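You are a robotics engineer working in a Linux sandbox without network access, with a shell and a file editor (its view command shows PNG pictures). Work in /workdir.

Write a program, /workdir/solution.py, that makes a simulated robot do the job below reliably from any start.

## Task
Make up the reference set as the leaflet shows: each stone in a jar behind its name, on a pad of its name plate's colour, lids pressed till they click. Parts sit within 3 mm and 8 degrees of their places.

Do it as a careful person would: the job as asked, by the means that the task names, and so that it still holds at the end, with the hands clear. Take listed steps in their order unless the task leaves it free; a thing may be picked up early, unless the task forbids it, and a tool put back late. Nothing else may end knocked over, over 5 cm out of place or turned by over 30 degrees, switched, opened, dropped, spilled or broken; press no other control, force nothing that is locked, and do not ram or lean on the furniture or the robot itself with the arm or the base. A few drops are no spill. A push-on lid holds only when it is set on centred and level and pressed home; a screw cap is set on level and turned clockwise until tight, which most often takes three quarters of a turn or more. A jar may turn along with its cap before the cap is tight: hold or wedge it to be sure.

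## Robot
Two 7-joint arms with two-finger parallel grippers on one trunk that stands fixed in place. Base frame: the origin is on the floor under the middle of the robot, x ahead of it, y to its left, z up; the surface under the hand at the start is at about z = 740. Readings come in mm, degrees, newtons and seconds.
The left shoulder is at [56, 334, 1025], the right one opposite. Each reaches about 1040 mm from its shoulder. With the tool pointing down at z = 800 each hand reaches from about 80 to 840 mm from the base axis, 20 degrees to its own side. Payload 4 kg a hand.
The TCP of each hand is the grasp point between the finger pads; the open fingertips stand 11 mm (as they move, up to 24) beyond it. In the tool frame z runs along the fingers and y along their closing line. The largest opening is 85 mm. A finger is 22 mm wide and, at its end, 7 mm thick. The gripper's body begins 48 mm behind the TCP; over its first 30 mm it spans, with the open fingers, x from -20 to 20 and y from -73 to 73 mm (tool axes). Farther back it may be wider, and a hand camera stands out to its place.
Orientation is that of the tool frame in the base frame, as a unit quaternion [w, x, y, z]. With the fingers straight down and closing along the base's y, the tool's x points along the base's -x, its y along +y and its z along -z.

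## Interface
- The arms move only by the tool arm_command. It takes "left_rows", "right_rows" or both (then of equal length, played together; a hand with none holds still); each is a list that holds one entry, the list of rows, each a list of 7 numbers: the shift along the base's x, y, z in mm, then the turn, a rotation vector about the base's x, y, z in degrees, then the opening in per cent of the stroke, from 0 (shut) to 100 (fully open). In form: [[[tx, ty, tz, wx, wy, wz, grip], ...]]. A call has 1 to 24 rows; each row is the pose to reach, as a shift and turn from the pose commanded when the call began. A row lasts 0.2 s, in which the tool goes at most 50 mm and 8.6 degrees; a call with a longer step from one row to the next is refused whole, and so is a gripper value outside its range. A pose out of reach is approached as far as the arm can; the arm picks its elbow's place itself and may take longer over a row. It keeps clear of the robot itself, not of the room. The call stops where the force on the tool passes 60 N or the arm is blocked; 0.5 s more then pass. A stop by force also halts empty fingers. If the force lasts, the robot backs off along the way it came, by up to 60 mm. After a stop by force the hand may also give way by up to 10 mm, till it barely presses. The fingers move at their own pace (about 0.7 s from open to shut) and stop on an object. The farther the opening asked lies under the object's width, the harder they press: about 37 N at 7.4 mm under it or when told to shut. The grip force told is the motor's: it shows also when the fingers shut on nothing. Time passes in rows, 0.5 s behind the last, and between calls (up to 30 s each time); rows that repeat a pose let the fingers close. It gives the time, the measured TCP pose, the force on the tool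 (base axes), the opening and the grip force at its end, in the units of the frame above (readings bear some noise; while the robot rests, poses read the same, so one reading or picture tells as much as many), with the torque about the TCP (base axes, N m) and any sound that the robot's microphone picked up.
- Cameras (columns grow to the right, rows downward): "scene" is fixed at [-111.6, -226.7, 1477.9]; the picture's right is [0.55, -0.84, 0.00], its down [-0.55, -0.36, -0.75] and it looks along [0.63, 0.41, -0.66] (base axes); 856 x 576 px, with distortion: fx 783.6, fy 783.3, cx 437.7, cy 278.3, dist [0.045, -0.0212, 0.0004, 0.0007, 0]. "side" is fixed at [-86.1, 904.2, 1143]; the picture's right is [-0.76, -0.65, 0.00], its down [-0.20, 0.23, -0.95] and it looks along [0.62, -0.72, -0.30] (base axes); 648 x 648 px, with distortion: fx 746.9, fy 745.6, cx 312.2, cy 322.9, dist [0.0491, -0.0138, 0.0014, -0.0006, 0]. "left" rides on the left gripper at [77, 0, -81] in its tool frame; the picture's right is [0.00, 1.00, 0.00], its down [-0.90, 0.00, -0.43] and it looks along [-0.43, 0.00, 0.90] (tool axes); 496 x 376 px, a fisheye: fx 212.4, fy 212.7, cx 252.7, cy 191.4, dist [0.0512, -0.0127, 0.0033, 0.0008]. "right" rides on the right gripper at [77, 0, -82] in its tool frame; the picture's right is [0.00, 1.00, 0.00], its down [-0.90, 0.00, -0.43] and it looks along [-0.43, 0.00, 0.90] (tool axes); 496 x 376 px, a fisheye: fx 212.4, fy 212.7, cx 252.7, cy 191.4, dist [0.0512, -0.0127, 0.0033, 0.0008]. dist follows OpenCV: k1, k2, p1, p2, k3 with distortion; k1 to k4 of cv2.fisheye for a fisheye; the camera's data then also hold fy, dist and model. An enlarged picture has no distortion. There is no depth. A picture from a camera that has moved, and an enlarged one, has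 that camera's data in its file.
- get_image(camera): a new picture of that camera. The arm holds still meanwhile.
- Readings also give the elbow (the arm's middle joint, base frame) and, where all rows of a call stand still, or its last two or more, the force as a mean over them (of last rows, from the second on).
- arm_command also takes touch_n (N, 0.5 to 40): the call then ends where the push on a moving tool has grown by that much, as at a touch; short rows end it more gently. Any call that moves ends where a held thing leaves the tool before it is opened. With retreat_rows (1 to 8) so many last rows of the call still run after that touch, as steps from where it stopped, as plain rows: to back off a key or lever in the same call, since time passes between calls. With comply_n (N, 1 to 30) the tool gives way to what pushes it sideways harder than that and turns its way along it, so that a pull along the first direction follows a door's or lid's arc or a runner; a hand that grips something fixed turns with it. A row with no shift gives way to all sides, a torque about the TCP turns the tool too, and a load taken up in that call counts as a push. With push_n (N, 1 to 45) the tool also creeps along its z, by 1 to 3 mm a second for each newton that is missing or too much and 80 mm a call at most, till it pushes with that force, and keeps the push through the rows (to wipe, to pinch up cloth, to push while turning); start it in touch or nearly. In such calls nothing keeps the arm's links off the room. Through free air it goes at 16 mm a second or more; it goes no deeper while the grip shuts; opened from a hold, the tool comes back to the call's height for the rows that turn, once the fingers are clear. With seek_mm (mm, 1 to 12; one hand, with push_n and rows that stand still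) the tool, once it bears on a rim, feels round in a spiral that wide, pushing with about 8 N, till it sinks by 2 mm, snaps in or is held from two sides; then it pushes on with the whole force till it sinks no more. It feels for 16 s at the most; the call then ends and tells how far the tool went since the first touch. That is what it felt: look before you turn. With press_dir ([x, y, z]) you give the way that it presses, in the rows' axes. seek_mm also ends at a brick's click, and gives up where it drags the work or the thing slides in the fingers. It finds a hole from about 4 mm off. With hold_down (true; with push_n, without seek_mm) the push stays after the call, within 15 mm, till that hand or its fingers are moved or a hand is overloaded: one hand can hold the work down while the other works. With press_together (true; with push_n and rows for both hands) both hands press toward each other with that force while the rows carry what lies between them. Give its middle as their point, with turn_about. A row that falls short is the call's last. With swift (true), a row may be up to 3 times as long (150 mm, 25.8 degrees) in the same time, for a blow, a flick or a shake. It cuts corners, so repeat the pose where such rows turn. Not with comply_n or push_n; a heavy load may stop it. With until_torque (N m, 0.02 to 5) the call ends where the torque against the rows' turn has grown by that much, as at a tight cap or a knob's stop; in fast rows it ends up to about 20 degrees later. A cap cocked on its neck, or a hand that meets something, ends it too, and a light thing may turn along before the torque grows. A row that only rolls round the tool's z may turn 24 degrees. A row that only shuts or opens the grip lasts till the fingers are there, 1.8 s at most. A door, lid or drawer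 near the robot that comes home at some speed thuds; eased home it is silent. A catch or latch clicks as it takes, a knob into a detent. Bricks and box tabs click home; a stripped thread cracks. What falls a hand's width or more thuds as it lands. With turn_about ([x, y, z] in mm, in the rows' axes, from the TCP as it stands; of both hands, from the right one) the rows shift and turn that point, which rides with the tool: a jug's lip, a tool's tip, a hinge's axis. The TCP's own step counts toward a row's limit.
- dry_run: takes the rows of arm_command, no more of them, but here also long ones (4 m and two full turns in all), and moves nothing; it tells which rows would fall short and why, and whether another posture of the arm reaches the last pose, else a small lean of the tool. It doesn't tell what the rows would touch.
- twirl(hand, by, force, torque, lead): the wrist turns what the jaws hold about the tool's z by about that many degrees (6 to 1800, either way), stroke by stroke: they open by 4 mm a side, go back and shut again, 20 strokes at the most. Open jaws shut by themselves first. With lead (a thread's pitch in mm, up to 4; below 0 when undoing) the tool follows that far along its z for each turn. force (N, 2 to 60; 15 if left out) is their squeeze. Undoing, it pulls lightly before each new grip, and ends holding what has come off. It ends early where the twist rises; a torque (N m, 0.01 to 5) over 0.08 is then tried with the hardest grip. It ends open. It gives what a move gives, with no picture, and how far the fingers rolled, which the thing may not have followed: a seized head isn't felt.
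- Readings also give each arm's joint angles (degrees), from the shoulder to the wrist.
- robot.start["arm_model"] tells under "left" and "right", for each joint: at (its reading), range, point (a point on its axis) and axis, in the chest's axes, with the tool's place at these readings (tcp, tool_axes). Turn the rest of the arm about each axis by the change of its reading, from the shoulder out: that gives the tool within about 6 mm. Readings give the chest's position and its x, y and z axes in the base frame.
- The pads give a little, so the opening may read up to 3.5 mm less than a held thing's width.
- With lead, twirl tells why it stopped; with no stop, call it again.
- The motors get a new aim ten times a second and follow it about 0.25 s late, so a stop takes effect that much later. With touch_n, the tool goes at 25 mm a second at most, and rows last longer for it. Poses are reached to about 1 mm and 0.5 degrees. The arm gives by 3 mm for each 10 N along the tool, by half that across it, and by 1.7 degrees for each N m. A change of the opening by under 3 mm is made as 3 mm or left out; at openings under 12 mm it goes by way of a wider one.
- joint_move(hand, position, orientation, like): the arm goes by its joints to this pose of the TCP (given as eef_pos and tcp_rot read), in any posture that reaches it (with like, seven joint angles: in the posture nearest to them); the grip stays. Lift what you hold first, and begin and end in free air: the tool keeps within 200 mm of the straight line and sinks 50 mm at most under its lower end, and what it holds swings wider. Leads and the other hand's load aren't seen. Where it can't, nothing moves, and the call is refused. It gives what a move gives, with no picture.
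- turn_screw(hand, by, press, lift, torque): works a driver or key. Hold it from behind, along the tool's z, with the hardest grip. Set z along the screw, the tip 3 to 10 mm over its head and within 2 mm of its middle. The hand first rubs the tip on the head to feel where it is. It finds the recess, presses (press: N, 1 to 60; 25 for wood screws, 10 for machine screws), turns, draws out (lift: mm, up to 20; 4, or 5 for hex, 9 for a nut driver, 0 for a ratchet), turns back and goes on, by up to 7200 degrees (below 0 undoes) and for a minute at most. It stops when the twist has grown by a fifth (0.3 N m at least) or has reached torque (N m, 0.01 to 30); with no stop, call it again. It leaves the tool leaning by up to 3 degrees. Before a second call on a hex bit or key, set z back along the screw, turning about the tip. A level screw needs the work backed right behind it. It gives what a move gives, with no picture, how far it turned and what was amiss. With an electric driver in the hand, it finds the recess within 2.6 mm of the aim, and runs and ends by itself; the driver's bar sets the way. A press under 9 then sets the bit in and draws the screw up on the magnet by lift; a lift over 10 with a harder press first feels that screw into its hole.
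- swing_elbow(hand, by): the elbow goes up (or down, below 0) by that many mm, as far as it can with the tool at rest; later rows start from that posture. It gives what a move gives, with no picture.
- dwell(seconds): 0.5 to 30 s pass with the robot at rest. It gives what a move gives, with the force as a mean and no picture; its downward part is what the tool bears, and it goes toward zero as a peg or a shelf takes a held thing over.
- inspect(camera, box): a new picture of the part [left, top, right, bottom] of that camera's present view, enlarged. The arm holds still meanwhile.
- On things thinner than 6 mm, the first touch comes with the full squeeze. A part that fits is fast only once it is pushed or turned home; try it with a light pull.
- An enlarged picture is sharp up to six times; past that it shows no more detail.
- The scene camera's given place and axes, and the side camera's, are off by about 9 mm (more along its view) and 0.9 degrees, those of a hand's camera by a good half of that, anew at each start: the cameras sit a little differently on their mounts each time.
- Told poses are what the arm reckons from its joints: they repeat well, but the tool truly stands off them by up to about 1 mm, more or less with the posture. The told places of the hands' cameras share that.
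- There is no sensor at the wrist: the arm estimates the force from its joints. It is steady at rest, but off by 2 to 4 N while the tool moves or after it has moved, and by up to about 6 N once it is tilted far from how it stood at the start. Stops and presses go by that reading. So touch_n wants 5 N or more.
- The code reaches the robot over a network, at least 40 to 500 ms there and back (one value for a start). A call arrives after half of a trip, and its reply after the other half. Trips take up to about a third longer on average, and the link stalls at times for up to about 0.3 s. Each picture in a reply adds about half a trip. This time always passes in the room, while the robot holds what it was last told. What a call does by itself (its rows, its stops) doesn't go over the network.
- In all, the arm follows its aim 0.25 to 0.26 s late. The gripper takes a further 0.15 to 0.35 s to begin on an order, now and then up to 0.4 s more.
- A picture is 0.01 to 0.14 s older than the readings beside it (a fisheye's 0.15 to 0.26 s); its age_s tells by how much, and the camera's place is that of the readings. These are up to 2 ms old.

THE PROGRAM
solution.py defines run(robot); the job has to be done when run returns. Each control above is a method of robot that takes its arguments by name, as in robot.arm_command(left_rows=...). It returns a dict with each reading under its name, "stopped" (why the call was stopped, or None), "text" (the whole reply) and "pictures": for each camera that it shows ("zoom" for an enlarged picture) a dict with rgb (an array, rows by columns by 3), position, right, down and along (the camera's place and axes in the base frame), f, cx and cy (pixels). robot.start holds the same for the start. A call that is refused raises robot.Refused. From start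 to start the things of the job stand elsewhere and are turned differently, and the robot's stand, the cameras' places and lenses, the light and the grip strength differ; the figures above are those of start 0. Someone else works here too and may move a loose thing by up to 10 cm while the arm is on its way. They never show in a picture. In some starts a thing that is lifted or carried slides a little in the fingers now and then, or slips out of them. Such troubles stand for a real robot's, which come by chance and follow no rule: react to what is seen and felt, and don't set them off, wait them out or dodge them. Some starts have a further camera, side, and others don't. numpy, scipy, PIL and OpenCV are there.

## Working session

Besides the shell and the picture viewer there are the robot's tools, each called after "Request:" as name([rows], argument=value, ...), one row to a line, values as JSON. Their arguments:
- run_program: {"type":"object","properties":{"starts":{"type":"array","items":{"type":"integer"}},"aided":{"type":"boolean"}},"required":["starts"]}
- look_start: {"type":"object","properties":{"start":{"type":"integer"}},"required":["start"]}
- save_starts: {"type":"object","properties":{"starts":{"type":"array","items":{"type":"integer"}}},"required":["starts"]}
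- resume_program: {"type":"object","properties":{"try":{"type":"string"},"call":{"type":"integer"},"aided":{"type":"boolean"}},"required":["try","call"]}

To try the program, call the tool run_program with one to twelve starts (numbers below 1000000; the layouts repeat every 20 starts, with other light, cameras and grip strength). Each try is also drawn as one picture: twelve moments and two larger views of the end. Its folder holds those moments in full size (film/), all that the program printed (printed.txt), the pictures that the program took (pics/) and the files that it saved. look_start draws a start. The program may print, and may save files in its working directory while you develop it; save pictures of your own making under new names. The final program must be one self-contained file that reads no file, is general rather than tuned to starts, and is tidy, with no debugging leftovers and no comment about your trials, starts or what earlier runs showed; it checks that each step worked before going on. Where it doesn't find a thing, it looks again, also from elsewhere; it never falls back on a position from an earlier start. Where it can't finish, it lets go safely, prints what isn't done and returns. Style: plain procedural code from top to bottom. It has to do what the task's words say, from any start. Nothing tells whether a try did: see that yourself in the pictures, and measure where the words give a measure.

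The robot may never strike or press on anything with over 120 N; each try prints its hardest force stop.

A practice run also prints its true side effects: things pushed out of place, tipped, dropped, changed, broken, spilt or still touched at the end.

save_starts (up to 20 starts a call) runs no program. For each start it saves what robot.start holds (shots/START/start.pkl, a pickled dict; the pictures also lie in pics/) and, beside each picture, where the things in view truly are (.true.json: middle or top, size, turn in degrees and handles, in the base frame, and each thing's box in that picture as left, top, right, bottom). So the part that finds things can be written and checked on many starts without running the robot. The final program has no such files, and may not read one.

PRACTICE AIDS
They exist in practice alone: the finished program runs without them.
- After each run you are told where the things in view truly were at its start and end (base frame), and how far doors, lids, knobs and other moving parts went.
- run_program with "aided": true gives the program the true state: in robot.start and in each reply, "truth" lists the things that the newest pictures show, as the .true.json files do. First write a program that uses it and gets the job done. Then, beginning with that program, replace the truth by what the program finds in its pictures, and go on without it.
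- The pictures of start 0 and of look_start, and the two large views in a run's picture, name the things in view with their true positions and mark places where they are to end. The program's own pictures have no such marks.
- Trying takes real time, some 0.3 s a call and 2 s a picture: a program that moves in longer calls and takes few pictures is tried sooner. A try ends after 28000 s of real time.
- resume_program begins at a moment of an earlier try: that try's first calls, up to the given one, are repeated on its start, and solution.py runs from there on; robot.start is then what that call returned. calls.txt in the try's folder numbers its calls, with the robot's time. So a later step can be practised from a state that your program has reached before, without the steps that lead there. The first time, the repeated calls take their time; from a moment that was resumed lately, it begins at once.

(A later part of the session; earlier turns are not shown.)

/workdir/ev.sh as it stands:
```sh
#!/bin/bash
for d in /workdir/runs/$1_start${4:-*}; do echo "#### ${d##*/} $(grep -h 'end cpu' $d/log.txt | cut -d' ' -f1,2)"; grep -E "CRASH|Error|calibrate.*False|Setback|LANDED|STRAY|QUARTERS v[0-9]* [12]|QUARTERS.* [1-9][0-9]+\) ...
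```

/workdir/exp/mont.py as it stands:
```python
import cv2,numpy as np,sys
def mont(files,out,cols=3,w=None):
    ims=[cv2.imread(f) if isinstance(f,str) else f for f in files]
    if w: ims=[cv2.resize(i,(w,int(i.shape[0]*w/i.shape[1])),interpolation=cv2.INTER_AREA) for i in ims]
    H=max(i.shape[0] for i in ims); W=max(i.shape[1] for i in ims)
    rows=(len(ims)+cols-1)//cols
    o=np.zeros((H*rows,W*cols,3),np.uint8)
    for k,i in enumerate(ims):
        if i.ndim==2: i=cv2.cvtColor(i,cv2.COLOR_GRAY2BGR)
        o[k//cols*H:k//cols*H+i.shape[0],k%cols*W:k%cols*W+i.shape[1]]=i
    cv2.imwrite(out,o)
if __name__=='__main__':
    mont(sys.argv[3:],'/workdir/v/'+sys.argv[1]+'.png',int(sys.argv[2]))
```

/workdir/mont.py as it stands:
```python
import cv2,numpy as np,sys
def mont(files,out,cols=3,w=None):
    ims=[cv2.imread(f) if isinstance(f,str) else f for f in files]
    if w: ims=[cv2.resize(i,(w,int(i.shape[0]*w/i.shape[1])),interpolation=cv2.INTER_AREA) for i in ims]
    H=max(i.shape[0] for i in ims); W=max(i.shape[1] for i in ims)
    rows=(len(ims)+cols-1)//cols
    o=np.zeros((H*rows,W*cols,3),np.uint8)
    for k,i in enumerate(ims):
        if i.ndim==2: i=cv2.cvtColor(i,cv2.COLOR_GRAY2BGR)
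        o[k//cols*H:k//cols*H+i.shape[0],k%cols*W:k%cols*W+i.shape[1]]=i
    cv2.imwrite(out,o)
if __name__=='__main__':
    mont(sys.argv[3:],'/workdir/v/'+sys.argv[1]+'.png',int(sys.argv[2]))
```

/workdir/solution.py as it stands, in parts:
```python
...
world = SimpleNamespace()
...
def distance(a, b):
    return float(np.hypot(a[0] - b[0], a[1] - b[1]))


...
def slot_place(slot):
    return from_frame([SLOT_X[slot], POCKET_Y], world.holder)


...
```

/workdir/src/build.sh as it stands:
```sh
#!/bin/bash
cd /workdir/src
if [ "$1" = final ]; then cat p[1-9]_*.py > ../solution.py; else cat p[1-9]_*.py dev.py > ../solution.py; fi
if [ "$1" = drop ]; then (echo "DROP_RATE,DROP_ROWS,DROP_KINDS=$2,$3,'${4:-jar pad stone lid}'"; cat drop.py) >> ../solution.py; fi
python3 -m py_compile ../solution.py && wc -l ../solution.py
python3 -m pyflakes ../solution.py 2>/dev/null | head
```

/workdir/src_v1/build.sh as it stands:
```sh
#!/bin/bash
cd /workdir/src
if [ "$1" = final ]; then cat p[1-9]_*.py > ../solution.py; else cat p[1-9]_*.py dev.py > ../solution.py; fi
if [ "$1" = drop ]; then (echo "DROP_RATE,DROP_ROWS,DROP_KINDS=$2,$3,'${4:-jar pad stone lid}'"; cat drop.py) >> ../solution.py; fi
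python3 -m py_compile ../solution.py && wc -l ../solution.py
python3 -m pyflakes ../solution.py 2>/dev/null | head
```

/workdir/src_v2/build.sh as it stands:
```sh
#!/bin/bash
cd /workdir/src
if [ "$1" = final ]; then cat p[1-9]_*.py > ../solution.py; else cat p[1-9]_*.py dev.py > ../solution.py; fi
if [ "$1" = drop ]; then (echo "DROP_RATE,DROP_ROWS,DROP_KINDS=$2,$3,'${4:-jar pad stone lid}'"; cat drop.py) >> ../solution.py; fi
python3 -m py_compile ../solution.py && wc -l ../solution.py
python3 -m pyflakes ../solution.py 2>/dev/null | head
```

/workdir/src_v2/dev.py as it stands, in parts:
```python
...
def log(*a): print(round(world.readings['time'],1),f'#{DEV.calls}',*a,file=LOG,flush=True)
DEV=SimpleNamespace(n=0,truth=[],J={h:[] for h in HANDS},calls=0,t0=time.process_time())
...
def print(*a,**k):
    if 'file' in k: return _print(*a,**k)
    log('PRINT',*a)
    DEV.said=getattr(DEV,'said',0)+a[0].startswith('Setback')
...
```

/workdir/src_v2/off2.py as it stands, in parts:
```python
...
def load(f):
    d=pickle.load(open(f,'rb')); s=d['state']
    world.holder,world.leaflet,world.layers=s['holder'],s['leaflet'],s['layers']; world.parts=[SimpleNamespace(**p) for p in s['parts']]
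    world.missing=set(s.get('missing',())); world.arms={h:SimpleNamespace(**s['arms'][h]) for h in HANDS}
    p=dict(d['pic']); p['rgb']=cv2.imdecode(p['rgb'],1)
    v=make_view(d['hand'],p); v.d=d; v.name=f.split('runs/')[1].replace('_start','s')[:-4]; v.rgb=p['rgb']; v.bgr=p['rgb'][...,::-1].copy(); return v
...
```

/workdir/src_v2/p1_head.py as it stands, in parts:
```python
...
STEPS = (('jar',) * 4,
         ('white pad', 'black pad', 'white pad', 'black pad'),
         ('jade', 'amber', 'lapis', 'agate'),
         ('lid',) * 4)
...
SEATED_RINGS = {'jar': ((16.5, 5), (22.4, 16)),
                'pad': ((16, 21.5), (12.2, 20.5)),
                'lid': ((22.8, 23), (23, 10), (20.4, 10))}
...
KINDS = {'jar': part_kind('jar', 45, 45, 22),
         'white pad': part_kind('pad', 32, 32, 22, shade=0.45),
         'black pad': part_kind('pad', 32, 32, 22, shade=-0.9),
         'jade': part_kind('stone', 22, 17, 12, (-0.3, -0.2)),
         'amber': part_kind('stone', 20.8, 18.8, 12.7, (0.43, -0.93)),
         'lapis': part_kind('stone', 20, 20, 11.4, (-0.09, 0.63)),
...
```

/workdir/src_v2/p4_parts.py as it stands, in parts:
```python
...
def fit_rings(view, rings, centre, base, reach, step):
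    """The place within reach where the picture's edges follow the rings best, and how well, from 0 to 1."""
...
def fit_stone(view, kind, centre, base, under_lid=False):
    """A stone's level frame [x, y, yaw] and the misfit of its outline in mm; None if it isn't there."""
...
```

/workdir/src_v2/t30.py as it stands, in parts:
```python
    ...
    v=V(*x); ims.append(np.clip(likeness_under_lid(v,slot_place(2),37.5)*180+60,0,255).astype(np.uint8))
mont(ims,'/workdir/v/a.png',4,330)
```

Request:
run_program(starts=[410,431,452,473,494,515,536,557,578,599])

```text
start 410: the program ran to its end; ended at 727 s after 533 calls; force stops 0; side effects: none; picture: runs/043_start410/film.png
truly, at the start (base frame, mm): jar holder middle [437.0, 203.0, 752.0], turned 9.0 degrees; gem jar middle [437.0, 342.0, 751.0], turned -68.0 degrees; jar pad middle [634.0, 234.0, 751.0], turned -100.0 degrees; jade stone middle [436.0, -40.0, 746.0], turned -141.0 degrees; gem jar middle [491.0, 452.0, 751.0], turned -84.0 degrees; jar pad middle [555.0, 356.0, 751.0], turned -112.0 degrees; amber stone middle [455.0, 38.0, 746.0], turned -44.0 degrees; gem jar middle [636.0, 390.0, 751.0], turned -108.0 degrees; jar pad middle [602.0, 4.0, 751.0], turned 128.0 degrees; lapis stone middle [612.0, -48.0, 745.0], turned 74.0 degrees; gem jar middle [611.0, 479.0, 751.0], turned -67.0 degrees; jar pad middle [638.0, 143.0, 751.0], turned -72.0 degrees; agate stone middle [468.0, -90.0, 746.0], turned -8.0 degrees; jar lid middle [428.0, -183.0, 752.0], turned -89.0 degrees; jar lid middle [538.0, -189.0, 752.0], turned -91.0 degrees; jar lid middle [633.0, -117.0, 752.0], turned -108.0 degrees
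truly, at the end (base frame, mm): jar holder middle [437.0, 203.0, 752.0], turned 9.0 degrees; gem jar middle [338.0, 198.0, 767.0], turned 31.0 degrees; jar pad middle [338.0, 198.0, 771.0], turned -171.0 degrees; jade stone middle [338.0, 198.0, 784.0], turned 9.0 degrees; gem jar middle [403.0, 208.0, 767.0], turned -46.0 degrees; jar pad middle [403.0, 209.0, 771.0], turned -83.0 degrees; amber stone middle [403.0, 209.0, 784.0], turned 8.0 degrees; gem jar middle [468.0, 219.0, 767.0], turned 150.0 degrees; jar pad middle [469.0, 220.0, 771.0], turned 46.0 degrees; lapis stone middle [470.0, 221.0, 783.0], turned -45.0 degrees; gem jar middle [534.0, 229.0, 767.0], turned -68.0 degrees; jar pad middle [534.0, 229.0, 771.0], turned -72.0 degrees; agate stone middle [534.0, 229.0, 784.0], turned 10.0 degrees; jar lid middle [468.0, 219.0, 784.0], turned 135.0 degrees; jar lid middle [534.0, 229.0, 784.0], turned -112.0 degrees; jar lid middle [338.0, 198.0, 784.0], turned 81.0 degrees
Setback: the lapis does not show straight and centred under its lid
Setback: the lapis does not show straight and centred under its lid
JADE: done
AMBER: done
LAPIS: not done, lacks a stone that is seen to sit right
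AGATE: done

start 431: the program ran to its end; ended at 748 s after 488 calls; force stops 0; side effects: none; picture: runs/043_start431/film.png
truly, at the start (base frame, mm): jar holder middle [413.0, 92.0, 752.0], turned -162.0 degrees; gem jar middle [470.0, 270.0, 751.0], turned -92.0 degrees; jar pad middle [616.0, 171.0, 751.0], turned -89.0 degrees; jade stone middle [576.0, -113.0, 746.0], turned -113.0 degrees; gem jar middle [361.0, 335.0, 751.0], turned -56.0 degrees; jar pad middle [608.0, 240.0, 751.0], turned -20.0 degrees; amber stone middle [465.0, -51.0, 746.0], turned -47.0 degrees; gem jar middle [536.0, 277.0, 751.0], turned -78.0 degrees; jar pad middle [534.0, -55.0, 751.0], turned -125.0 degrees; lapis stone middle [629.0, -86.0, 745.0], turned -17.0 degrees; gem jar middle [556.0, 429.0, 751.0], turned -62.0 degrees; jar pad middle [617.0, 31.0, 751.0], turned -80.0 degrees; agate stone middle [420.0, -84.0, 746.0], turned -96.0 degrees; jar lid middle [413.0, -215.0, 752.0], turned -53.0 degrees; jar lid middle [515.0, -225.0, 752.0], turned -100.0 degrees; jar lid middle [685.0, -134.0, 752.0], turned -105.0 degrees
truly, at the end (base frame, mm): jar holder middle [413.0, 92.0, 752.0], turned -162.0 degrees; gem jar middle [511.0, 112.0, 767.0], turned -134.0 degrees; jar pad middle [510.0, 113.0, 771.0], turned 160.0 degrees; jade stone middle [511.0, 112.0, 784.0], turned -162.0 degrees; gem jar middle [385.0, 73.0, 767.0], turned 141.0 degrees; jar pad middle [448.0, 92.0, 771.0], turned -46.0 degrees; amber stone middle [449.0, 93.0, 784.0], turned -164.0 degrees; gem jar middle [448.0, 92.0, 767.0], turned -101.0 degrees; jar pad middle [386.0, 73.0, 771.0], turned 95.0 degrees; lapis stone middle [386.0, 73.0, 783.0],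 turned 112.0 degrees; gem jar middle [323.0, 52.0, 767.0], turned -65.0 degrees; jar pad middle [322.0, 52.0, 771.0], turned 19.0 degrees; agate stone middle [322.0, 52.0, 784.0], turned 18.0 degrees; jar lid middle [385.0, 73.0, 784.0], turned -155.0 degrees; jar lid middle [323.0, 52.0, 784.0], turned -102.0 degrees; jar lid middle [511.0, 112.0, 784.0], turned -58.0 degrees
JADE: done
AMBER: done
LAPIS: done
AGATE: done

start 452: the program ran to its end; ended at 882 s after 489 calls; force stops 0; side effects: none; picture: runs/043_start452/film.png
truly, at the start (base frame, mm): jar holder middle [454.0, 204.0, 752.0], turned -20.0 degrees; gem jar middle [449.0, 343.0, 751.0], turned -99.0 degrees; jar pad middle [663.0, 219.0, 751.0], turned -86.0 degrees; jade stone middle [487.0, 26.0, 746.0], turned -145.0 degrees; gem jar middle [546.0, 371.0, 751.0], turned -104.0 degrees; jar pad middle [666.0, 290.0, 751.0], turned -86.0 degrees; amber stone middle [533.0, 81.0, 746.0], turned -105.0 degrees; gem jar middle [637.0, 371.0, 751.0], turned -81.0 degrees; jar pad middle [668.0, 57.0, 751.0], turned -64.0 degrees; lapis stone middle [581.0, -25.0, 745.0], turned -9.0 degrees; gem jar middle [610.0, 508.0, 751.0], turned -64.0 degrees; jar pad middle [679.0, 161.0, 751.0], turned -88.0 degrees; agate stone middle [532.0, -57.0, 746.0], turned 10.0 degrees; jar lid middle [459.0, -43.0, 752.0], turned -55.0 degrees; jar lid middle [627.0, -159.0, 752.0], turned -14.0 degrees; jar lid middle [729.0, -79.0, 752.0], turned -73.0 degrees
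truly, at the end (base frame, mm): jar holder middle [454.0, 204.0, 752.0], turned -20.0 degrees; gem jar middle [364.0, 248.0, 767.0], turned -29.0 degrees; jar pad middle [364.0, 248.0, 771.0], turned -37.0 degrees; jade stone middle [364.0, 247.0, 784.0], turned -20.0 degrees; gem jar middle [426.0, 225.0, 767.0], turned -94.0 degrees; jar pad middle [426.0, 224.0, 771.0], turned -84.0 degrees; amber stone middle [425.0, 225.0, 784.0], turned -20.0 degrees; gem jar middle [488.0, 201.0, 767.0], turned 178.0 degrees; jar pad middle [489.0, 201.0, 771.0], turned -156.0 degrees; lapis stone middle [489.0, 202.0, 783.0], turned -138.0 degrees; gem jar middle [550.0, 178.0, 767.0], turned -85.0 degrees; jar pad middle [550.0, 178.0, 771.0], turned -111.0 degrees; agate stone middle [550.0, 178.0, 784.0], turned 158.0 degrees; jar lid middle [550.0, 178.0, 784.0], turned 5.0 degrees; jar lid middle [364.0, 248.0, 784.0], turned 173.0 degrees; jar lid middle [426.0, 225.0, 784.0], turned -54.0 degrees
JADE: done
AMBER: done
LAPIS: done
AGATE: done

start 473: the program ran to its end; ended at 692 s after 494 calls; force stops 0; side effects: none; picture: runs/043_start473/film.png
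truly, at the start (base frame, mm): jar holder middle [444.0, 146.0, 752.0], turned -81.0 degrees; gem jar middle [460.0, 329.0, 751.0], turned -94.0 degrees; jar pad middle [548.0, 152.0, 751.0], turned -120.0 degrees; jade stone middle [621.0, -12.0, 746.0], turned -132.0 degrees; gem jar middle [393.0, 376.0, 751.0], turned -77.0 degrees; jar pad middle [635.0, 203.0, 751.0], turned -78.0 degrees; amber stone middle [427.0, -33.0, 746.0], turned 145.0 degrees; gem jar middle [565.0, 255.0, 751.0], turned -66.0 degrees; jar pad middle [576.0, 82.0, 751.0], turned -92.0 degrees; lapis stone middle [575.0, 28.0, 745.0], turned -25.0 degrees; gem jar middle [607.0, 433.0, 751.0], turned -51.0 degrees; jar pad middle [643.0, 129.0, 751.0], turned 87.0 degrees; agate stone middle [476.0, -120.0, 746.0], turned -33.0 degrees; jar lid middle [498.0, -235.0, 752.0], turned -54.0 degrees; jar lid middle [570.0, -195.0, 752.0], turned -90.0 degrees; jar lid middle [678.0, -154.0, 752.0], turned -120.0 degrees
truly, at the end (base frame, mm): jar holder middle [444.0, 146.0, 752.0], turned -81.0 degrees; gem jar middle [439.0, 245.0, 767.0], turned -106.0 degrees; jar pad middle [438.0, 245.0, 771.0], turned -131.0 degrees; jade stone middle [439.0, 246.0, 784.0], turned -81.0 degrees; gem jar middle [459.0, 115.0, 767.0], turned -80.0 degrees; jar pad middle [448.0, 180.0, 771.0], turned -78.0 degrees; amber stone middle [449.0, 180.0, 784.0], turned 99.0 degrees; gem jar middle [449.0, 180.0, 767.0], turned -56.0 degrees; jar pad middle [460.0, 115.0, 771.0], turned -137.0 degrees; lapis stone middle [462.0, 114.0, 783.0], turned -139.0 degrees; gem jar middle [470.0, 50.0, 767.0], turned -52.0 degrees; jar pad middle [469.0, 50.0, 771.0], turned 65.0 degrees; agate stone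 middle [469.0, 50.0, 784.0], turned -81.0 degrees; jar lid middle [470.0, 50.0, 784.0], turned -54.0 degrees; jar lid middle [439.0, 245.0, 784.0], turned -100.0 degrees; jar lid middle [449.0, 180.0, 784.0], turned -101.0 degrees
JADE: done
AMBER: done
LAPIS: done
AGATE: done

start 494: the program ran to its end; ended at 636 s after 483 calls; force stops 0; side effects: none; picture: runs/043_start494/film.png
truly, at the start (base frame, mm): jar holder middle [397.0, 163.0, 752.0], turned -10.0 degrees; gem jar middle [474.0, 297.0, 751.0], turned -105.0 degrees; jar pad middle [645.0, 162.0, 751.0], turned -97.0 degrees; jade stone middle [475.0, 1.0, 746.0], turned -89.0 degrees; gem jar middle [387.0, 377.0, 751.0], turned -103.0 degrees; jar pad middle [587.0, 243.0, 751.0], turned -110.0 degrees; amber stone middle [529.0, 20.0, 746.0], turned -98.0 degrees; gem jar middle [660.0, 307.0, 751.0], turned -107.0 degrees; jar pad middle [594.0, 37.0, 751.0], turned -132.0 degrees; lapis stone middle [600.0, -22.0, 745.0], turned -20.0 degrees; gem jar middle [492.0, 448.0, 751.0], turned -103.0 degrees; jar pad middle [584.0, 130.0, 751.0], turned -120.0 degrees; agate stone middle [364.0, -95.0, 746.0], turned 22.0 degrees; jar lid middle [416.0, -183.0, 752.0], turned -107.0 degrees; jar lid middle [485.0, -187.0, 752.0], turned -92.0 degrees; jar lid middle [561.0, -181.0, 752.0], turned -123.0 degrees
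truly, at the end (base frame, mm): jar holder middle [397.0, 163.0, 752.0], turned -10.0 degrees; gem jar middle [302.0, 190.0, 767.0], turned -25.0 degrees; jar pad middle [302.0, 190.0, 771.0], turned -4.0 degrees; jade stone middle [301.0, 190.0, 784.0], turned -9.0 degrees; gem jar middle [367.0, 178.0, 767.0], turned -63.0 degrees; jar pad middle [367.0, 178.0, 771.0], turned -79.0 degrees; amber stone middle [365.0, 179.0, 784.0], turned -10.0 degrees; gem jar middle [432.0, 167.0, 767.0], turned 154.0 degrees; jar pad middle [432.0, 167.0, 771.0], turned 142.0 degrees; lapis stone middle [432.0, 168.0, 783.0], turned -155.0 degrees; gem jar middle [497.0, 156.0, 767.0], turned -103.0 degrees; jar pad middle [496.0, 156.0, 771.0], turned -121.0 degrees; agate stone middle [496.0, 156.0, 784.0], turned 169.0 degrees; jar lid middle [302.0, 190.0, 784.0], turned -147.0 degrees; jar lid middle [432.0, 167.0, 784.0], turned 169.0 degrees; jar lid middle [497.0, 156.0, 784.0], turned 177.0 degrees
JADE: done
AMBER: done
LAPIS: done
AGATE: done

start 515: the program ran to its end; ended at 719 s after 506 calls; force stops 0; side effects: none; picture: runs/043_start515/film.png
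truly, at the start (base frame, mm): jar holder middle [408.0, 165.0, 752.0], turned 91.0 degrees; gem jar middle [425.0, 377.0, 751.0], turned 155.0 degrees; jar pad middle [510.0, 305.0, 751.0], turned -53.0 degrees; jade stone middle [553.0, -113.0, 746.0], turned -133.0 degrees; gem jar middle [452.0, 460.0, 751.0], turned -125.0 degrees; jar pad middle [638.0, 229.0, 751.0], turned -94.0 degrees; amber stone middle [491.0, -34.0, 746.0], turned -118.0 degrees; gem jar middle [619.0, 370.0, 751.0], turned -118.0 degrees; jar pad middle [537.0, 176.0, 751.0], turned -75.0 degrees; lapis stone middle [660.0, 36.0, 745.0], turned -34.0 degrees; gem jar middle [544.0, 495.0, 751.0], turned -70.0 degrees; jar pad middle [640.0, 152.0, 751.0], turned -77.0 degrees; agate stone middle [498.0, -96.0, 746.0], turned 55.0 degrees; jar lid middle [416.0, -64.0, 752.0], turned -105.0 degrees; jar lid middle [639.0, -174.0, 752.0], turned -1.0 degrees; jar lid middle [615.0, -100.0, 752.0], turned -56.0 degrees
truly, at the end (base frame, mm): jar holder middle [408.0, 165.0, 752.0], turned 91.0 degrees; gem jar middle [400.0, 66.0, 767.0], turned -23.0 degrees; jar pad middle [400.0, 66.0, 771.0], turned 37.0 degrees; jade stone middle [400.0, 67.0, 784.0], turned -89.0 degrees; gem jar middle [398.0, 198.0, 767.0], turned 137.0 degrees; jar pad middle [396.0, 264.0, 771.0], turned -95.0 degrees; amber stone middle [399.0, 132.0, 784.0], turned -90.0 degrees; gem jar middle [399.0, 131.0, 767.0], turned 73.0 degrees; jar pad middle [398.0, 198.0, 771.0], turned -154.0 degrees; lapis stone middle [398.0, 198.0, 783.0], turned 16.0 degrees; gem jar middle [397.0, 263.0, 767.0], turned -72.0 degrees; jar pad middle [399.0, 132.0, 771.0], turned 103.0 degrees; agate stone middle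 [396.0, 264.0, 784.0], turned 91.0 degrees; jar lid middle [398.0, 198.0, 784.0], turned -104.0 degrees; jar lid middle [400.0, 66.0, 784.0], turned -100.0 degrees; jar lid middle [397.0, 263.0, 784.0], turned -55.0 degrees
Setback: the jar is not where it was seen
JADE: done
AMBER: done
LAPIS: done
AGATE: done

start 536: the program ran to its end; ended at 684 s after 500 calls; force stops 1, the hardest at 60 N; side effects: none; picture: runs/043_start536/film.png
truly, at the start (base frame, mm): jar holder middle [442.0, 102.0, 752.0], turned 4.0 degrees; gem jar middle [480.0, 222.0, 751.0], turned -76.0 degrees; jar pad middle [619.0, 172.0, 751.0], turned -70.0 degrees; jade stone middle [494.0, -57.0, 746.0], turned -88.0 degrees; gem jar middle [493.0, 392.0, 751.0], turned -44.0 degrees; jar pad middle [695.0, 152.0, 751.0], turned -116.0 degrees; amber stone middle [539.0, -113.0, 746.0], turned -83.0 degrees; gem jar middle [629.0, 284.0, 751.0], turned -110.0 degrees; jar pad middle [677.0, 21.0, 751.0], turned -109.0 degrees; lapis stone middle [636.0, -141.0, 745.0], turned -15.0 degrees; gem jar middle [683.0, 392.0, 751.0], turned -116.0 degrees; jar pad middle [682.0, 93.0, 751.0], turned -109.0 degrees; agate stone middle [634.0, -181.0, 746.0], turned -25.0 degrees; jar lid middle [403.0, -201.0, 752.0], turned 40.0 degrees; jar lid middle [526.0, -236.0, 752.0], turned -64.0 degrees; jar lid middle [682.0, -244.0, 752.0], turned 132.0 degrees
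truly, at the end (base frame, mm): jar holder middle [441.0, 102.0, 752.0], turned 4.0 degrees; gem jar middle [539.0, 119.0, 767.0], turned -72.0 degrees; jar pad middle [342.0, 105.0, 771.0], turned 24.0 degrees; jade stone middle [341.0, 105.0, 784.0], turned 4.0 degrees; gem jar middle [342.0, 105.0, 767.0], turned 51.0 degrees; jar pad middle [539.0, 120.0, 771.0], turned -153.0 degrees; amber stone middle [407.0, 109.0, 784.0], turned 3.0 degrees; gem jar middle [408.0, 110.0, 767.0], turned -95.0 degrees; jar pad middle [473.0, 114.0, 771.0], turned 179.0 degrees; lapis stone middle [473.0, 114.0, 783.0], turned 77.0 degrees; gem jar middle [473.0, 114.0, 767.0], turned 145.0 degrees; jar pad middle [408.0, 109.0, 771.0], turned -96.0 degrees; agate stone middle [539.0, 119.0, 784.0], turned 4.0 degrees; jar lid middle [539.0, 119.0, 784.0], turned 64.0 degrees; jar lid middle [342.0, 105.0, 784.0], turned 121.0 degrees; jar lid middle [408.0, 110.0, 784.0], turned 126.0 degrees
JADE: done
AMBER: done
LAPIS: done
AGATE: done

start 557: the program ran to its end; ended at 705 s after 488 calls; force stops 0; side effects: none; picture: runs/043_start557/film.png
truly, at the start (base frame, mm): jar holder middle [465.0, 115.0, 752.0], turned 179.0 degrees; gem jar middle [558.0, 253.0, 751.0], turned -84.0 degrees; jar pad middle [659.0, 235.0, 751.0], turned 152.0 degrees; jade stone middle [609.0, 28.0, 746.0], turned -119.0 degrees; gem jar middle [533.0, 371.0, 751.0], turned -63.0 degrees; jar pad middle [654.0, 291.0, 751.0], turned -99.0 degrees; amber stone middle [510.0, -7.0, 746.0], turned -95.0 degrees; gem jar middle [658.0, 358.0, 751.0], turned -135.0 degrees; jar pad middle [651.0, 86.0, 751.0], turned -102.0 degrees; lapis stone middle [577.0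, -46.0, 745.0], turned 47.0 degrees; gem jar middle [660.0, 489.0, 751.0], turned -58.0 degrees; jar pad middle [639.0, 146.0, 751.0], turned -109.0 degrees; agate stone middle [489.0, 29.0, 746.0], turned -5.0 degrees; jar lid middle [421.0, -82.0, 752.0], turned -120.0 degrees; jar lid middle [562.0, -151.0, 752.0], turned -65.0 degrees; jar lid middle [652.0, -76.0, 752.0], turned -108.0 degrees
truly, at the end (base frame, mm): jar holder middle [465.0, 115.0, 752.0], turned 179.0 degrees; gem jar middle [564.0, 104.0, 767.0], turned -125.0 degrees; jar pad middle [433.0, 106.0, 771.0], turned -38.0 degrees; jade stone middle [565.0, 103.0, 784.0], turned 179.0 degrees; gem jar middle [499.0, 104.0, 767.0], turned -94.0 degrees; jar pad middle [367.0, 107.0, 771.0], turned -107.0 degrees; amber stone middle [499.0, 104.0, 784.0], turned 179.0 degrees; gem jar middle [433.0, 105.0, 767.0], turned 54.0 degrees; jar pad middle [564.0, 103.0, 771.0], turned 16.0 degrees; lapis stone middle [433.0, 104.0, 783.0], turned -116.0 degrees; gem jar middle [367.0, 107.0, 767.0], turned -59.0 degrees; jar pad middle [499.0, 105.0, 771.0], turned -138.0 degrees; agate stone middle [366.0, 106.0, 784.0], turned -1.0 degrees; jar lid middle [499.0, 104.0, 784.0], turned -131.0 degrees; jar lid middle [367.0, 107.0, 784.0], turned -56.0 degrees; jar lid middle [433.0, 105.0, 784.0], turned 11.0 degrees
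JADE: done
AMBER: done
LAPIS: done
AGATE: done

start 578: the program ran to its end; ended at 863 s after 493 calls; force stops 0; side effects: none; picture: runs/043_start578/film.png
truly, at the start (base frame, mm): jar holder middle [450.0, 80.0, 752.0], turned 84.0 degrees; gem jar middle [591.0, 212.0, 751.0], turned -95.0 degrees; jar pad middle [585.0, 127.0, 751.0], turned -86.0 degrees; jade stone middle [475.0, -116.0, 746.0], turned -139.0 degrees; gem jar middle [537.0, 295.0, 751.0], turned -113.0 degrees; jar pad middle [665.0, 155.0, 751.0], turned 91.0 degrees; amber stone middle [516.0, -98.0, 746.0], turned -93.0 degrees; gem jar middle [660.0, 278.0, 751.0], turned -81.0 degrees; jar pad middle [583.0, -88.0, 751.0], turned -97.0 degrees; lapis stone middle [687.0, -98.0, 745.0], turned -45.0 degrees; gem jar middle [713.0, 381.0, 751.0], turned -127.0 degrees; jar pad middle [688.0, 67.0, 751.0], turned -146.0 degrees; agate stone middle [529.0, -205.0, 746.0], turned -63.0 degrees; jar lid middle [544.0, -287.0, 752.0], turned -91.0 degrees; jar lid middle [616.0, -271.0, 752.0], turned -76.0 degrees; jar lid middle [748.0, -180.0, 752.0], turned -75.0 degrees
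truly, at the end (base frame, mm): jar holder middle [450.0, 80.0, 752.0], turned 84.0 degrees; gem jar middle [430.0, -17.0, 767.0], turned 72.0 degrees; jar pad middle [444.0, 115.0, 771.0], turned -164.0 degrees; jade stone middle [429.0, -17.0, 784.0], turned -96.0 degrees; gem jar middle [437.0, 49.0, 767.0], turned -100.0 degrees; jar pad middle [437.0, 49.0, 771.0], turned 74.0 degrees; amber stone middle [436.0, 50.0, 784.0], turned -96.0 degrees; gem jar middle [444.0, 114.0, 767.0], turned -179.0 degrees; jar pad middle [430.0, -18.0, 771.0], turned 0.0 degrees; lapis stone middle [444.0, 115.0, 783.0], turned 147.0 degrees; gem jar middle [451.0, 179.0, 767.0], turned -101.0 degrees; jar pad middle [451.0, 179.0, 771.0], turned -33.0 degrees; agate stone middle [450.0, 179.0, 784.0], turned 86.0 degrees; jar lid middle [430.0, -17.0, 784.0], turned -107.0 degrees; jar lid middle [437.0, 49.0, 784.0], turned -72.0 degrees; jar lid middle [444.0, 114.0, 784.0], turned -131.0 degrees
JADE: done
AMBER: done
LAPIS: done
AGATE: done

start 599: the program ran to its end; ended at 805 s after 523 calls; force stops 0; side effects: none; picture: runs/043_start599/film.png
truly, at the start (base frame, mm): jar holder middle [510.0, 141.0, 752.0], turned -88.0 degrees; gem jar middle [481.0, 334.0, 751.0], turned -100.0 degrees; jar pad middle [626.0, 171.0, 751.0], turned -107.0 degrees; jade stone middle [418.0, -58.0, 746.0], turned -113.0 degrees; gem jar middle [378.0, 382.0, 751.0], turned -53.0 degrees; jar pad middle [628.0, 257.0, 751.0], turned -106.0 degrees; amber stone middle [585.0, -89.0, 746.0], turned -95.0 degrees; gem jar middle [621.0, 329.0, 751.0], turned -84.0 degrees; jar pad middle [640.0, 54.0, 751.0], turned -9.0 degrees; lapis stone middle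 [549.0, -39.0, 745.0], turned -7.0 degrees; gem jar middle [557.0, 401.0, 751.0], turned -96.0 degrees; jar pad middle [628.0, 109.0, 751.0], turned -80.0 degrees; agate stone middle [496.0, -127.0, 746.0], turned -58.0 degrees; jar lid middle [381.0, -148.0, 752.0], turned -60.0 degrees; jar lid middle [471.0, -198.0, 752.0], turned -143.0 degrees; jar lid middle [649.0, -178.0, 752.0], turned -107.0 degrees
truly, at the end (base frame, mm): jar holder middle [510.0, 141.0, 752.0], turned -88.0 degrees; gem jar middle [518.0, 240.0, 767.0], turned -99.0 degrees; jar pad middle [517.0, 239.0, 771.0], turned -116.0 degrees; jade stone middle [518.0, 239.0, 784.0], turned -89.0 degrees; gem jar middle [524.0, 42.0, 767.0], turned -51.0 degrees; jar pad middle [523.0, 42.0, 771.0], turned -100.0 degrees; amber stone middle [521.0, 174.0, 784.0], turned -88.0 degrees; gem jar middle [520.0, 175.0, 767.0], turned -72.0 degrees; jar pad middle [521.0, 107.0, 771.0], turned -54.0 degrees; lapis stone middle [522.0, 108.0, 783.0], turned -108.0 degrees; gem jar middle [521.0, 108.0, 767.0], turned -94.0 degrees; jar pad middle [520.0, 174.0, 771.0], turned -101.0 degrees; agate stone middle [524.0, 42.0, 784.0], turned -89.0 degrees; jar lid middle [521.0, 108.0, 784.0], turned -59.0 degrees; jar lid middle [524.0, 42.0, 784.0], turned -142.0 degrees; jar lid middle [520.0, 175.0, 784.0], turned -126.0 degrees
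Setback: the fingers did not get a steady hold of the black pad
JADE: done
AMBER: done
LAPIS: done
AGATE: done
```

```bash
cd /workdir/src; ./build.sh; cat >> ../solution.py <<'E'
_look2=look
def look(hand,centre,radius):
    v=_look2(hand,centre,radius)
    if world.layers[2]>=2 and world.layers[1]>=3:
        T={}
        for t in DEV.truth:
            if distance(t['centre'],slot_place(2))<10: T[t['name'][:7]]=(t['centre'],t['yaw'],t['tilt'])
        if T and T!=getattr(DEV,'T',None): log('   TRUTH2',slot_place(2),T); DEV.T=T
    return v
E
```

```text
1670 ../solution.py
```

Request:
run_program(starts=[410,473,242], aided=true)

```text
start 410: the program ran to its end; ended at 734 s after 531 calls; force stops 0; side effects: none; picture: runs/044_start410/film.png
truly, at the start (base frame, mm): jar holder middle [437.0, 203.0, 752.0], turned 9.0 degrees; gem jar middle [437.0, 342.0, 751.0], turned -68.0 degrees; jar pad middle [634.0, 234.0, 751.0], turned -100.0 degrees; jade stone middle [436.0, -40.0, 746.0], turned -141.0 degrees; gem jar middle [491.0, 452.0, 751.0], turned -84.0 degrees; jar pad middle [555.0, 356.0, 751.0], turned -112.0 degrees; amber stone middle [455.0, 38.0, 746.0], turned -44.0 degrees; gem jar middle [636.0, 390.0, 751.0], turned -108.0 degrees; jar pad middle [602.0, 4.0, 751.0], turned 128.0 degrees; lapis stone middle [612.0, -48.0, 745.0], turned 74.0 degrees; gem jar middle [611.0, 479.0, 751.0], turned -67.0 degrees; jar pad middle [638.0, 143.0, 751.0], turned -72.0 degrees; agate stone middle [468.0, -90.0, 746.0], turned -8.0 degrees; jar lid middle [428.0, -183.0, 752.0], turned -89.0 degrees; jar lid middle [538.0, -189.0, 752.0], turned -91.0 degrees; jar lid middle [633.0, -117.0, 752.0], turned -108.0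 degrees
truly, at the end (base frame, mm): jar holder middle [437.0, 203.0, 752.0], turned 9.0 degrees; gem jar middle [338.0, 198.0, 767.0], turned 31.0 degrees; jar pad middle [338.0, 197.0, 771.0], turned -167.0 degrees; jade stone middle [337.0, 198.0, 784.0], turned 10.0 degrees; gem jar middle [403.0, 208.0, 767.0], turned -45.0 degrees; jar pad middle [403.0, 207.0, 771.0], turned -82.0 degrees; amber stone middle [402.0, 207.0, 784.0], turned 9.0 degrees; gem jar middle [468.0, 219.0, 767.0], turned 153.0 degrees; jar pad middle [468.0, 220.0, 771.0], turned 49.0 degrees; lapis stone middle [469.0, 220.0, 783.0], turned -44.0 degrees; gem jar middle [534.0, 229.0, 767.0], turned -68.0 degrees; jar pad middle [533.0, 229.0, 771.0], turned -71.0 degrees; agate stone middle [534.0, 229.0, 784.0], turned 9.0 degrees; jar lid middle [468.0, 219.0, 784.0], turned 138.0 degrees; jar lid middle [534.0, 229.0, 784.0], turned -116.0 degrees; jar lid middle [338.0, 198.0, 784.0], turned 81.0 degrees
[4, 4, 4, 4] setbacks 1

start 473: the program ran to its end; ended at 681 s after 486 calls; force stops 0; side effects: none; picture: runs/044_start473/film.png
truly, at the start (base frame, mm): jar holder middle [444.0, 146.0, 752.0], turned -81.0 degrees; gem jar middle [460.0, 329.0, 751.0], turned -94.0 degrees; jar pad middle [548.0, 152.0, 751.0], turned -120.0 degrees; jade stone middle [621.0, -12.0, 746.0], turned -132.0 degrees; gem jar middle [393.0, 376.0, 751.0], turned -77.0 degrees; jar pad middle [635.0, 203.0, 751.0], turned -78.0 degrees; amber stone middle [427.0, -33.0, 746.0], turned 145.0 degrees; gem jar middle [565.0, 255.0, 751.0], turned -66.0 degrees; jar pad middle [576.0, 82.0, 751.0], turned -92.0 degrees; lapis stone middle [575.0, 28.0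, 745.0], turned -25.0 degrees; gem jar middle [607.0, 433.0, 751.0], turned -51.0 degrees; jar pad middle [643.0, 129.0, 751.0], turned 87.0 degrees; agate stone middle [476.0, -120.0, 746.0], turned -33.0 degrees; jar lid middle [498.0, -235.0, 752.0], turned -54.0 degrees; jar lid middle [570.0, -195.0, 752.0], turned -90.0 degrees; jar lid middle [678.0, -154.0, 752.0], turned -120.0 degrees
truly, at the end (base frame, mm): jar holder middle [444.0, 146.0, 752.0], turned -81.0 degrees; gem jar middle [439.0, 245.0, 767.0], turned -106.0 degrees; jar pad middle [438.0, 245.0, 771.0], turned -131.0 degrees; jade stone middle [438.0, 245.0, 784.0], turned -81.0 degrees; gem jar middle [459.0, 114.0, 767.0], turned -79.0 degrees; jar pad middle [449.0, 179.0, 771.0], turned -77.0 degrees; amber stone middle [449.0, 180.0, 784.0], turned 100.0 degrees; gem jar middle [449.0, 180.0, 767.0], turned -57.0 degrees; jar pad middle [459.0, 114.0, 771.0], turned -137.0 degrees; lapis stone middle [459.0, 114.0, 783.0], turned -138.0 degrees; gem jar middle [470.0, 50.0, 767.0], turned -54.0 degrees; jar pad middle [470.0, 50.0, 771.0], turned 74.0 degrees; agate stone middle [469.0, 49.0, 784.0], turned -82.0 degrees; jar lid middle [470.0, 50.0, 784.0], turned -55.0 degrees; jar lid middle [438.0, 245.0, 784.0], turned -101.0 degrees; jar lid middle [449.0, 180.0, 784.0], turned -101.0 degrees
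[4, 4, 4, 4] setbacks 0

start 242: the program ran to its end; ended at 644 s after 487 calls; force stops 0; side effects: none; picture: runs/044_start242/film.png
truly, at the start (base frame, mm): jar holder middle [529.0, 70.0, 752.0], turned -85.0 degrees; gem jar middle [491.0, 278.0, 751.0], turned -69.0 degrees; jar pad middle [623.0, 115.0, 751.0], turned 49.0 degrees; jade stone middle [536.0, -213.0, 746.0], turned -120.0 degrees; gem jar middle [393.0, 288.0, 751.0], turned -92.0 degrees; jar pad middle [644.0, 171.0, 751.0], turned -102.0 degrees; amber stone middle [533.0, -158.0, 746.0], turned -82.0 degrees; gem jar middle [579.0, 277.0, 751.0], turned 147.0 degrees; jar pad middle [642.0, -52.0, 751.0], turned -99.0 degrees; lapis stone middle [430.0, -35.0, 745.0], turned -14.0 degrees; gem jar middle [544.0, 371.0, 751.0], turned -126.0 degrees; jar pad middle [621.0, 57.0, 751.0], turned -92.0 degrees; agate stone middle [561.0, -121.0, 746.0], turned 6.0 degrees; jar lid middle [420.0, -118.0, 752.0], turned -113.0 degrees; jar lid middle [575.0, -289.0, 752.0], turned -109.0 degrees; jar lid middle [622.0, -198.0, 752.0], turned -79.0 degrees
truly, at the end (base frame, mm): jar holder middle [529.0, 70.0, 752.0], turned -85.0 degrees; gem jar middle [531.0, 170.0, 767.0], turned -64.0 degrees; jar pad middle [531.0, 169.0, 771.0], turned 34.0 degrees; jade stone middle [531.0, 169.0, 784.0], turned -85.0 degrees; gem jar middle [548.0, -27.0, 767.0], turned -97.0 degrees; jar pad middle [536.0, 104.0, 771.0], turned -105.0 degrees; amber stone middle [536.0, 103.0, 784.0], turned -85.0 degrees; gem jar middle [537.0, 103.0, 767.0], turned 162.0 degrees; jar pad middle [542.0, 38.0, 771.0], turned -175.0 degrees; lapis stone middle [542.0, 38.0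, 783.0], turned 39.0 degrees; gem jar middle [542.0, 37.0, 767.0], turned -122.0 degrees; jar pad middle [548.0, -27.0, 771.0], turned -107.0 degrees; agate stone middle [548.0, -27.0, 784.0], turned -85.0 degrees; jar lid middle [548.0, -27.0, 784.0], turned -108.0 degrees; jar lid middle [537.0, 103.0, 784.0], turned -103.0 degrees; jar lid middle [531.0, 170.0, 784.0], turned -35.0 degrees
[4, 4, 4, 4] setbacks 0
```

```bash
cd /workdir; cp final_v2.py solution.py; for s in 410 473 242; do echo "## $s"; sed -n '/== lapis 2/,$p' runs/044_start$s/log.txt | grep -E "TRUTH2|== |UNDER|TAKE" | sed 's/array//g; s/np.float64//g; s/\.0\b//g' | cut -c1-190;  sed -n '/== lapis 2/,/== agate/p' runs/044_start$s/log.txt | grep -E "seated|grip|lower|measure" | cut -c1-150; done
```

```text
## 410
466.2 #341 == lapis 2
470.8 #344    TRUTH2 [467.42 218.41] {'gem jar': ([467, 218, 767], 152, 0), 'jar pad': ([468, 219, 771], 48, 0)}
486.6 #354    TRUTH2 [467.42 218.41] {'gem jar': ([467, 218, 767], 152, 0), 'jar pad': ([468, 219, 771], 48, 0), 'lapis s': ([468, 218, 808], -46, 0)}
489.4 #357    TRUTH2 [467.84 218.91] {'gem jar': ([467, 218, 767], 152, 0), 'jar pad': ([468, 219, 771], 48, 0), 'lapis s': ([469, 219, 786], -46, 0)}
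493.7 #361    TRUTH2 [467.69 218.93] {'gem jar': ([467, 218, 767], 152, 0), 'jar pad': ([468, 219, 771], 48, 0), 'lapis s': ([469, 219, 783], -46, 0)}
493.7 #362 == agate 3
522.7 #385 == lid 0
574.3 #419 == lid 1
613.1 #449 == lid 2
637.7 #463    TRUTH2 [468.03 219.18] {'gem jar': ([467, 218, 767], 152, 0), 'jar pad': ([468, 219, 771], 48, 0), 'lapis s': ([469, 219, 783], -46, 0), 'jar lid': ([468, 219, 820], 140, 0)}
653.4 #470    TRUTH2 [468.33 219.22] {'gem jar': ([468, 219, 767], 153, 0), 'jar pad': ([468, 220, 771], 49, 0), 'lapis s': ([469, 221, 783], -45, 0), 'jar lid': ([468, 220, 785], 138, 1)}
660.7 #475    TRUTH2 [468.35 219.25] {'gem jar': ([468, 219, 767], 153, 0), 'jar pad': ([468, 220, 771], 49, 0), 'lapis s': ([469, 220, 783], -45, 0), 'jar lid': ([468, 220, 785], 138, 0)}
674.8 #485 == lid 3
687.3 #490    TRUTH2 [468.25 219.31] {'gem jar': ([468, 219, 767], 153, 0), 'jar pad': ([468, 220, 771], 49, 0), 'lapis s': ([469, 220, 783], -44, 0), 'jar lid': ([468, 219, 784], 138, 0)}
724.2 #520    UNDER v145 (([-0.3,  0.9]), (0.6)) 0.04
725.9 #523    UNDER v147 (([-0.58, -0.55]), (-1)) 0.11
727.6 #526    UNDER v149 (([1.35, 1.82]), 0) 0.04
729.3 #529    UNDER v151 (([0.03, 0.45]), (0.1)) 0.03
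474.3 #347    measure v104 [  0.88  -0.17 111.55] score 0.05 (array([ 0.53, -0.02, -0.7 ]), 74.0, 0)
478.0 #349    lower short -0.1 h26.0 gap 30.8/0.1 F[0.0, 0.1, 2.3]
481.0 #351  grip h26.3 gap 19.2/19.2 F[0.2, 0.2, 2.3] [-0.16  0.  ]
489.4 #356    lower short 0.1 h66.4 gap 19.2/19.2 F[0.2, 0.4, 2.6]
493.7 #362    seated v108 [  0.65   0.62 120.57] score 0.02 (array([ 1.3 ,  0.17, -0.2 ]), -46.0, 0)
## 473
426.5 #304 == lapis 2
430.9 #307    TRUTH2 [458.31 114.95] {'gem jar': ([460, 115, 767], -78, 0), 'jar pad': ([459, 115, 771], -136, 0)}
447 #317    TRUTH2 [458.31 114.95] {'gem jar': ([460, 115, 767], -78, 0), 'jar pad': ([459, 115, 771], -136, 0), 'lapis s': ([460, 115, 808], -136, 1)}
450.2 #320    TRUTH2 [458.31 115.09] {'gem jar': ([460, 115, 767], -78, 0), 'jar pad': ([459, 115, 771], -136, 0), 'lapis s': ([459, 115, 785], -136, 0)}
454.8 #324    TRUTH2 [458.32 115.28] {'gem jar': ([460, 115, 767], -78, 0), 'jar pad': ([459, 115, 771], -136, 0), 'lapis s': ([459, 115, 783], -137, 0)}
454.8 #325 == agate 3
487 #348 == lid 0
537.3 #381 == lid 1
581.2 #411 == lid 2
604.7 #428    TRUTH2 [459.19 114.61] {'gem jar': ([460, 115, 767], -78, 0), 'jar pad': ([459, 115, 771], -136, 0), 'lapis s': ([460, 115, 783], -137, 0)}
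624.7 #442 == lid 3
629.7 #445    TRUTH2 [458.98 114.87] {'gem jar': ([459, 114, 767], -79, 0), 'jar pad': ([459, 114, 771], -137, 0), 'lapis s': ([459, 114, 783], -138, 0)}
668.3 #475    UNDER v133 (([-0.06, -0.06]), (0.3)) 0.12
670.3 #478    UNDER v135 (([ 1.01, -0.42]), (2.2)) 0.08
672.5 #481    UNDER v137 (([-0.1, -0.7]), 0) 0.09
674.5 #484    UNDER v139 (([ 0.18, -0.27]), (-1.1)) 0.04
434.5 #310    measure v92 [  1.01   0.45 114.41] score 0.04 (array([ 2.15,  0.72, -0.7 ]), -25.0, 0)
438.6 #312    lower short 0.1 h26.2 gap 30.8/0.1 F[0.7, -1.6, 2.4]
441.7 #314  grip h26.4 gap 20.0/18.5 F[0.7, -1.4, 2.5] [0.56 0.  ]
450.2 #319    lower short -0.3 h66.1 gap 20.0/18.8 F[0.9, -1.3, 2.8]
454.8 #325    seated v96 [  0.69  -0.17 120.86] score 0.02 (array([ 0.83, -0.28, -0.2 ]), -137.0, 0)
## 242
415.4 #307 == lapis 2
419.4 #310    TRUTH2 [542.02  38.35] {'jar pad': ([541, 38, 771], -175, 0), 'gem jar': ([542, 38, 767], -121, 0)}
433.6 #320    TRUTH2 [542.02  38.35] {'jar pad': ([541, 38, 771], -175, 0), 'lapis s': ([543, 38, 808], 41, 0), 'gem jar': ([542, 38, 767], -121, 0)}
436.5 #323    TRUTH2 [542.2   38.14] {'jar pad': ([541, 38, 771], -175, 0), 'lapis s': ([542, 38, 785], 41, 0), 'gem jar': ([542, 38, 767], -121, 0)}
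440.8 #327    TRUTH2 [542.31  37.89] {'jar pad': ([541, 38, 771], -175, 0), 'lapis s': ([542, 38, 783], 40, 0), 'gem jar': ([542, 38, 767], -121, 0)}
440.8 #328 == agate 3
469 #351 == lid 0
510.5 #382 == lid 1
551.5 #412 == lid 2
573.8 #429    TRUTH2 [542.32  37.85] {'jar pad': ([543, 38, 771], -175, 0), 'lapis s': ([543, 38, 783], 40, 0), 'gem jar': ([543, 38, 767], -121, 0)}
592.5 #443 == lid 3
596.4 #446    TRUTH2 [542.07  38.28] {'jar pad': ([542, 38, 771], -175, 0), 'lapis s': ([542, 38, 783], 39, 0), 'gem jar': ([542, 37, 767], -122, 0)}
632.9 #476    UNDER v133 (([ 0.39, -0.77]), (0.5)) 0.05
634.7 #479    UNDER v135 (([ 0.21, -0.27]), (1.3)) 0.06
636.5 #482    UNDER v137 (([ 0.15, -0.44]), 0) 0.04
638.4 #485    UNDER v139 (([0.4 , 0.06]), (0.5)) 0.03
422.9 #313    measure v92 [ 0.88  0.69 -1.2 ] score 0.05 (array([ 0.55,  0.28, -0.7 ]), -14.0, 0)
426.8 #315    lower short 0.3 h26.4 gap 30.9/0.0 F[0.5, -1.7, 0.2]
429.7 #317  grip h26.4 gap 19.1/18.6 F[0.6, -1.5, 0.2] [0.09 0.  ]
436.5 #322    lower short 0.0 h66.4 gap 19.1/18.2 F[-0.7, -0.8, 1.1]
440.8 #328    seated v96 [ 0.12 -0.04 -0.38] score 0.02 (array([-0.02, -0.37, -0.2 ]), 40.0, 0)
```

```bash
cd /workdir/src; cat > t32.py <<'E'
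exec(open('off2.py').read())
import re
rows=[]
for d in sorted(glob.glob('/workdir/runs/038_*')+glob.glob('/workdir/runs/044_*')+glob.glob('/workdir/runs/02[1-4]_*')):
    pre={};post={};fin={};lid={}
    for f in sorted(glob.glob(d+'/v*_see_seated.pkl')+glob.glob(d+'/v*_confirm.pkl')):
        dd=pickle.load(open(f,'rb'))
        z,r=dd['centre'][2],dd['radius']
        if z<43 or z>44.1 or r>40: continue
        try: v=load(f)
        except Exception as e: continue
        slot=int(np.argmin([distance(slot_place(s),dd['centre']) for s in range(4)])); k=KINDS[STEPS[2][slot]]
        under=r>35 or 'confirm' in f
        fr,e=fit_stone(v,k,slot_place(slot),k.seat,under)
        if fr is None or e>0.2: continue
        o=fr[:2]-slot_place(slot)
        (fin if 'confirm' in f else post if under else pre)[slot]=o
        if r>35: lid[slot]=fit_rings(v,SEATED_RINGS['lid'],slot_place(slot),32,4,.3)[0]-slot_place(slot)
    for s in post:
        if s in pre: rows.append((d[-12:],s,pre[s],post[s],lid[s],fin.get(s)))
pickle.dump(rows,open('/tmp/rows.pkl','wb'))
n=np.linalg.norm
for s in range(4):
    R=[r for r in rows if r[1]==s]
    print(s,len(R),'pre',np.percentile([n(r[2]) for r in R],[50,90,100]),'post',np.percentile([n(r[3]) for r in R],[50,90,100]),'move',np.percentile([n(r[3]-r[2]) for r in R],[50,90,100]),'rel lid',np.percentile([n(r[3]-r[4]) for r in R],[50,90,100]),'lid',np.percentile([n(r[4]) for r in R],[50,90,100]))
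for r in rows:
    if n(r[3])>1.6 or r[5] is not None and n(r[5]-r[3])>.7: print(*r)
E
python3 t32.py
```

```text
0 24 pre [0.64 1.01 1.21] post [0.6  1.27 1.31] move [0.37 1.06 1.33] rel lid [0.59 1.07 1.08] lid [0.52 0.93 1.13]
1 12 pre [0.81 1.38 1.41] post [0.81 1.36 1.68] move [0.53 1.08 1.2 ] rel lid [0.69 1.06 1.88] lid [0.74 1.02 1.14]
2 24 pre [0.66 1.02 1.16] post [0.69 1.31 2.14] move [0.32 0.9  1.  ] rel lid [0.8  1.27 2.27] lid [0.67 1.06 2.16]
3 23 pre [0.49 0.72 1.38] post [0.61 1.52 1.56] move [0.5  1.37 1.68] rel lid [0.67 1.08 1.16] lid [0.73 0.89 1.03]
/022_start39 2 [ 0.17 -0.97] [ 0.84 -1.58] [ 0.63 -0.23] None
038_start120 1 [0.09 1.4 ] [0.64 1.55] [0.65 0.8 ] None
038_start137 2 [ 0.08 -1.15] [ 0.07 -2.14] [ 0.45 -0.49] None
```

```bash
cd /workdir/src; cat > t33.py <<'E'
exec(open('off2.py').read())
import json
ims=[]
for s in (410,473):
    L=[]
    for f in sorted(glob.glob(f'/workdir/runs/043_start{s}/pics/*_zoom.png')):
        j=json.load(open(f[:-3]+'json')); im=cv2.imread(f)
        c=np.array(j['position']); slot={410:(468,218.5),473:(459,115)}[s]
        if distance(c,slot)<12 and c[2]<945 and j['f']>1000: L.append((f,im,j['f']))
    print(s,[(f[-12:-9],round(k)) for f,_,k in L])
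    for f,im,_ in L[2:6]:
        cv2.putText(im,f'{s} {f[-12:-9]}',(4,28),0,.9,(0,255,255),2); ims.append(cv2.resize(im,(400,400)))
    while len(ims)%4: ims.append(np.zeros((400,400,3),np.uint8))
mont(ims,'/workdir/v/a.png',4)
E
python3 t33.py
```

```text
410 [('389', 1027), ('557', 1033), ('560', 1026), ('562', 1026), ('566', 1043), ('568', 1042), ('572', 1036), ('574', 1036), ('577', 1043)]
473 []
```

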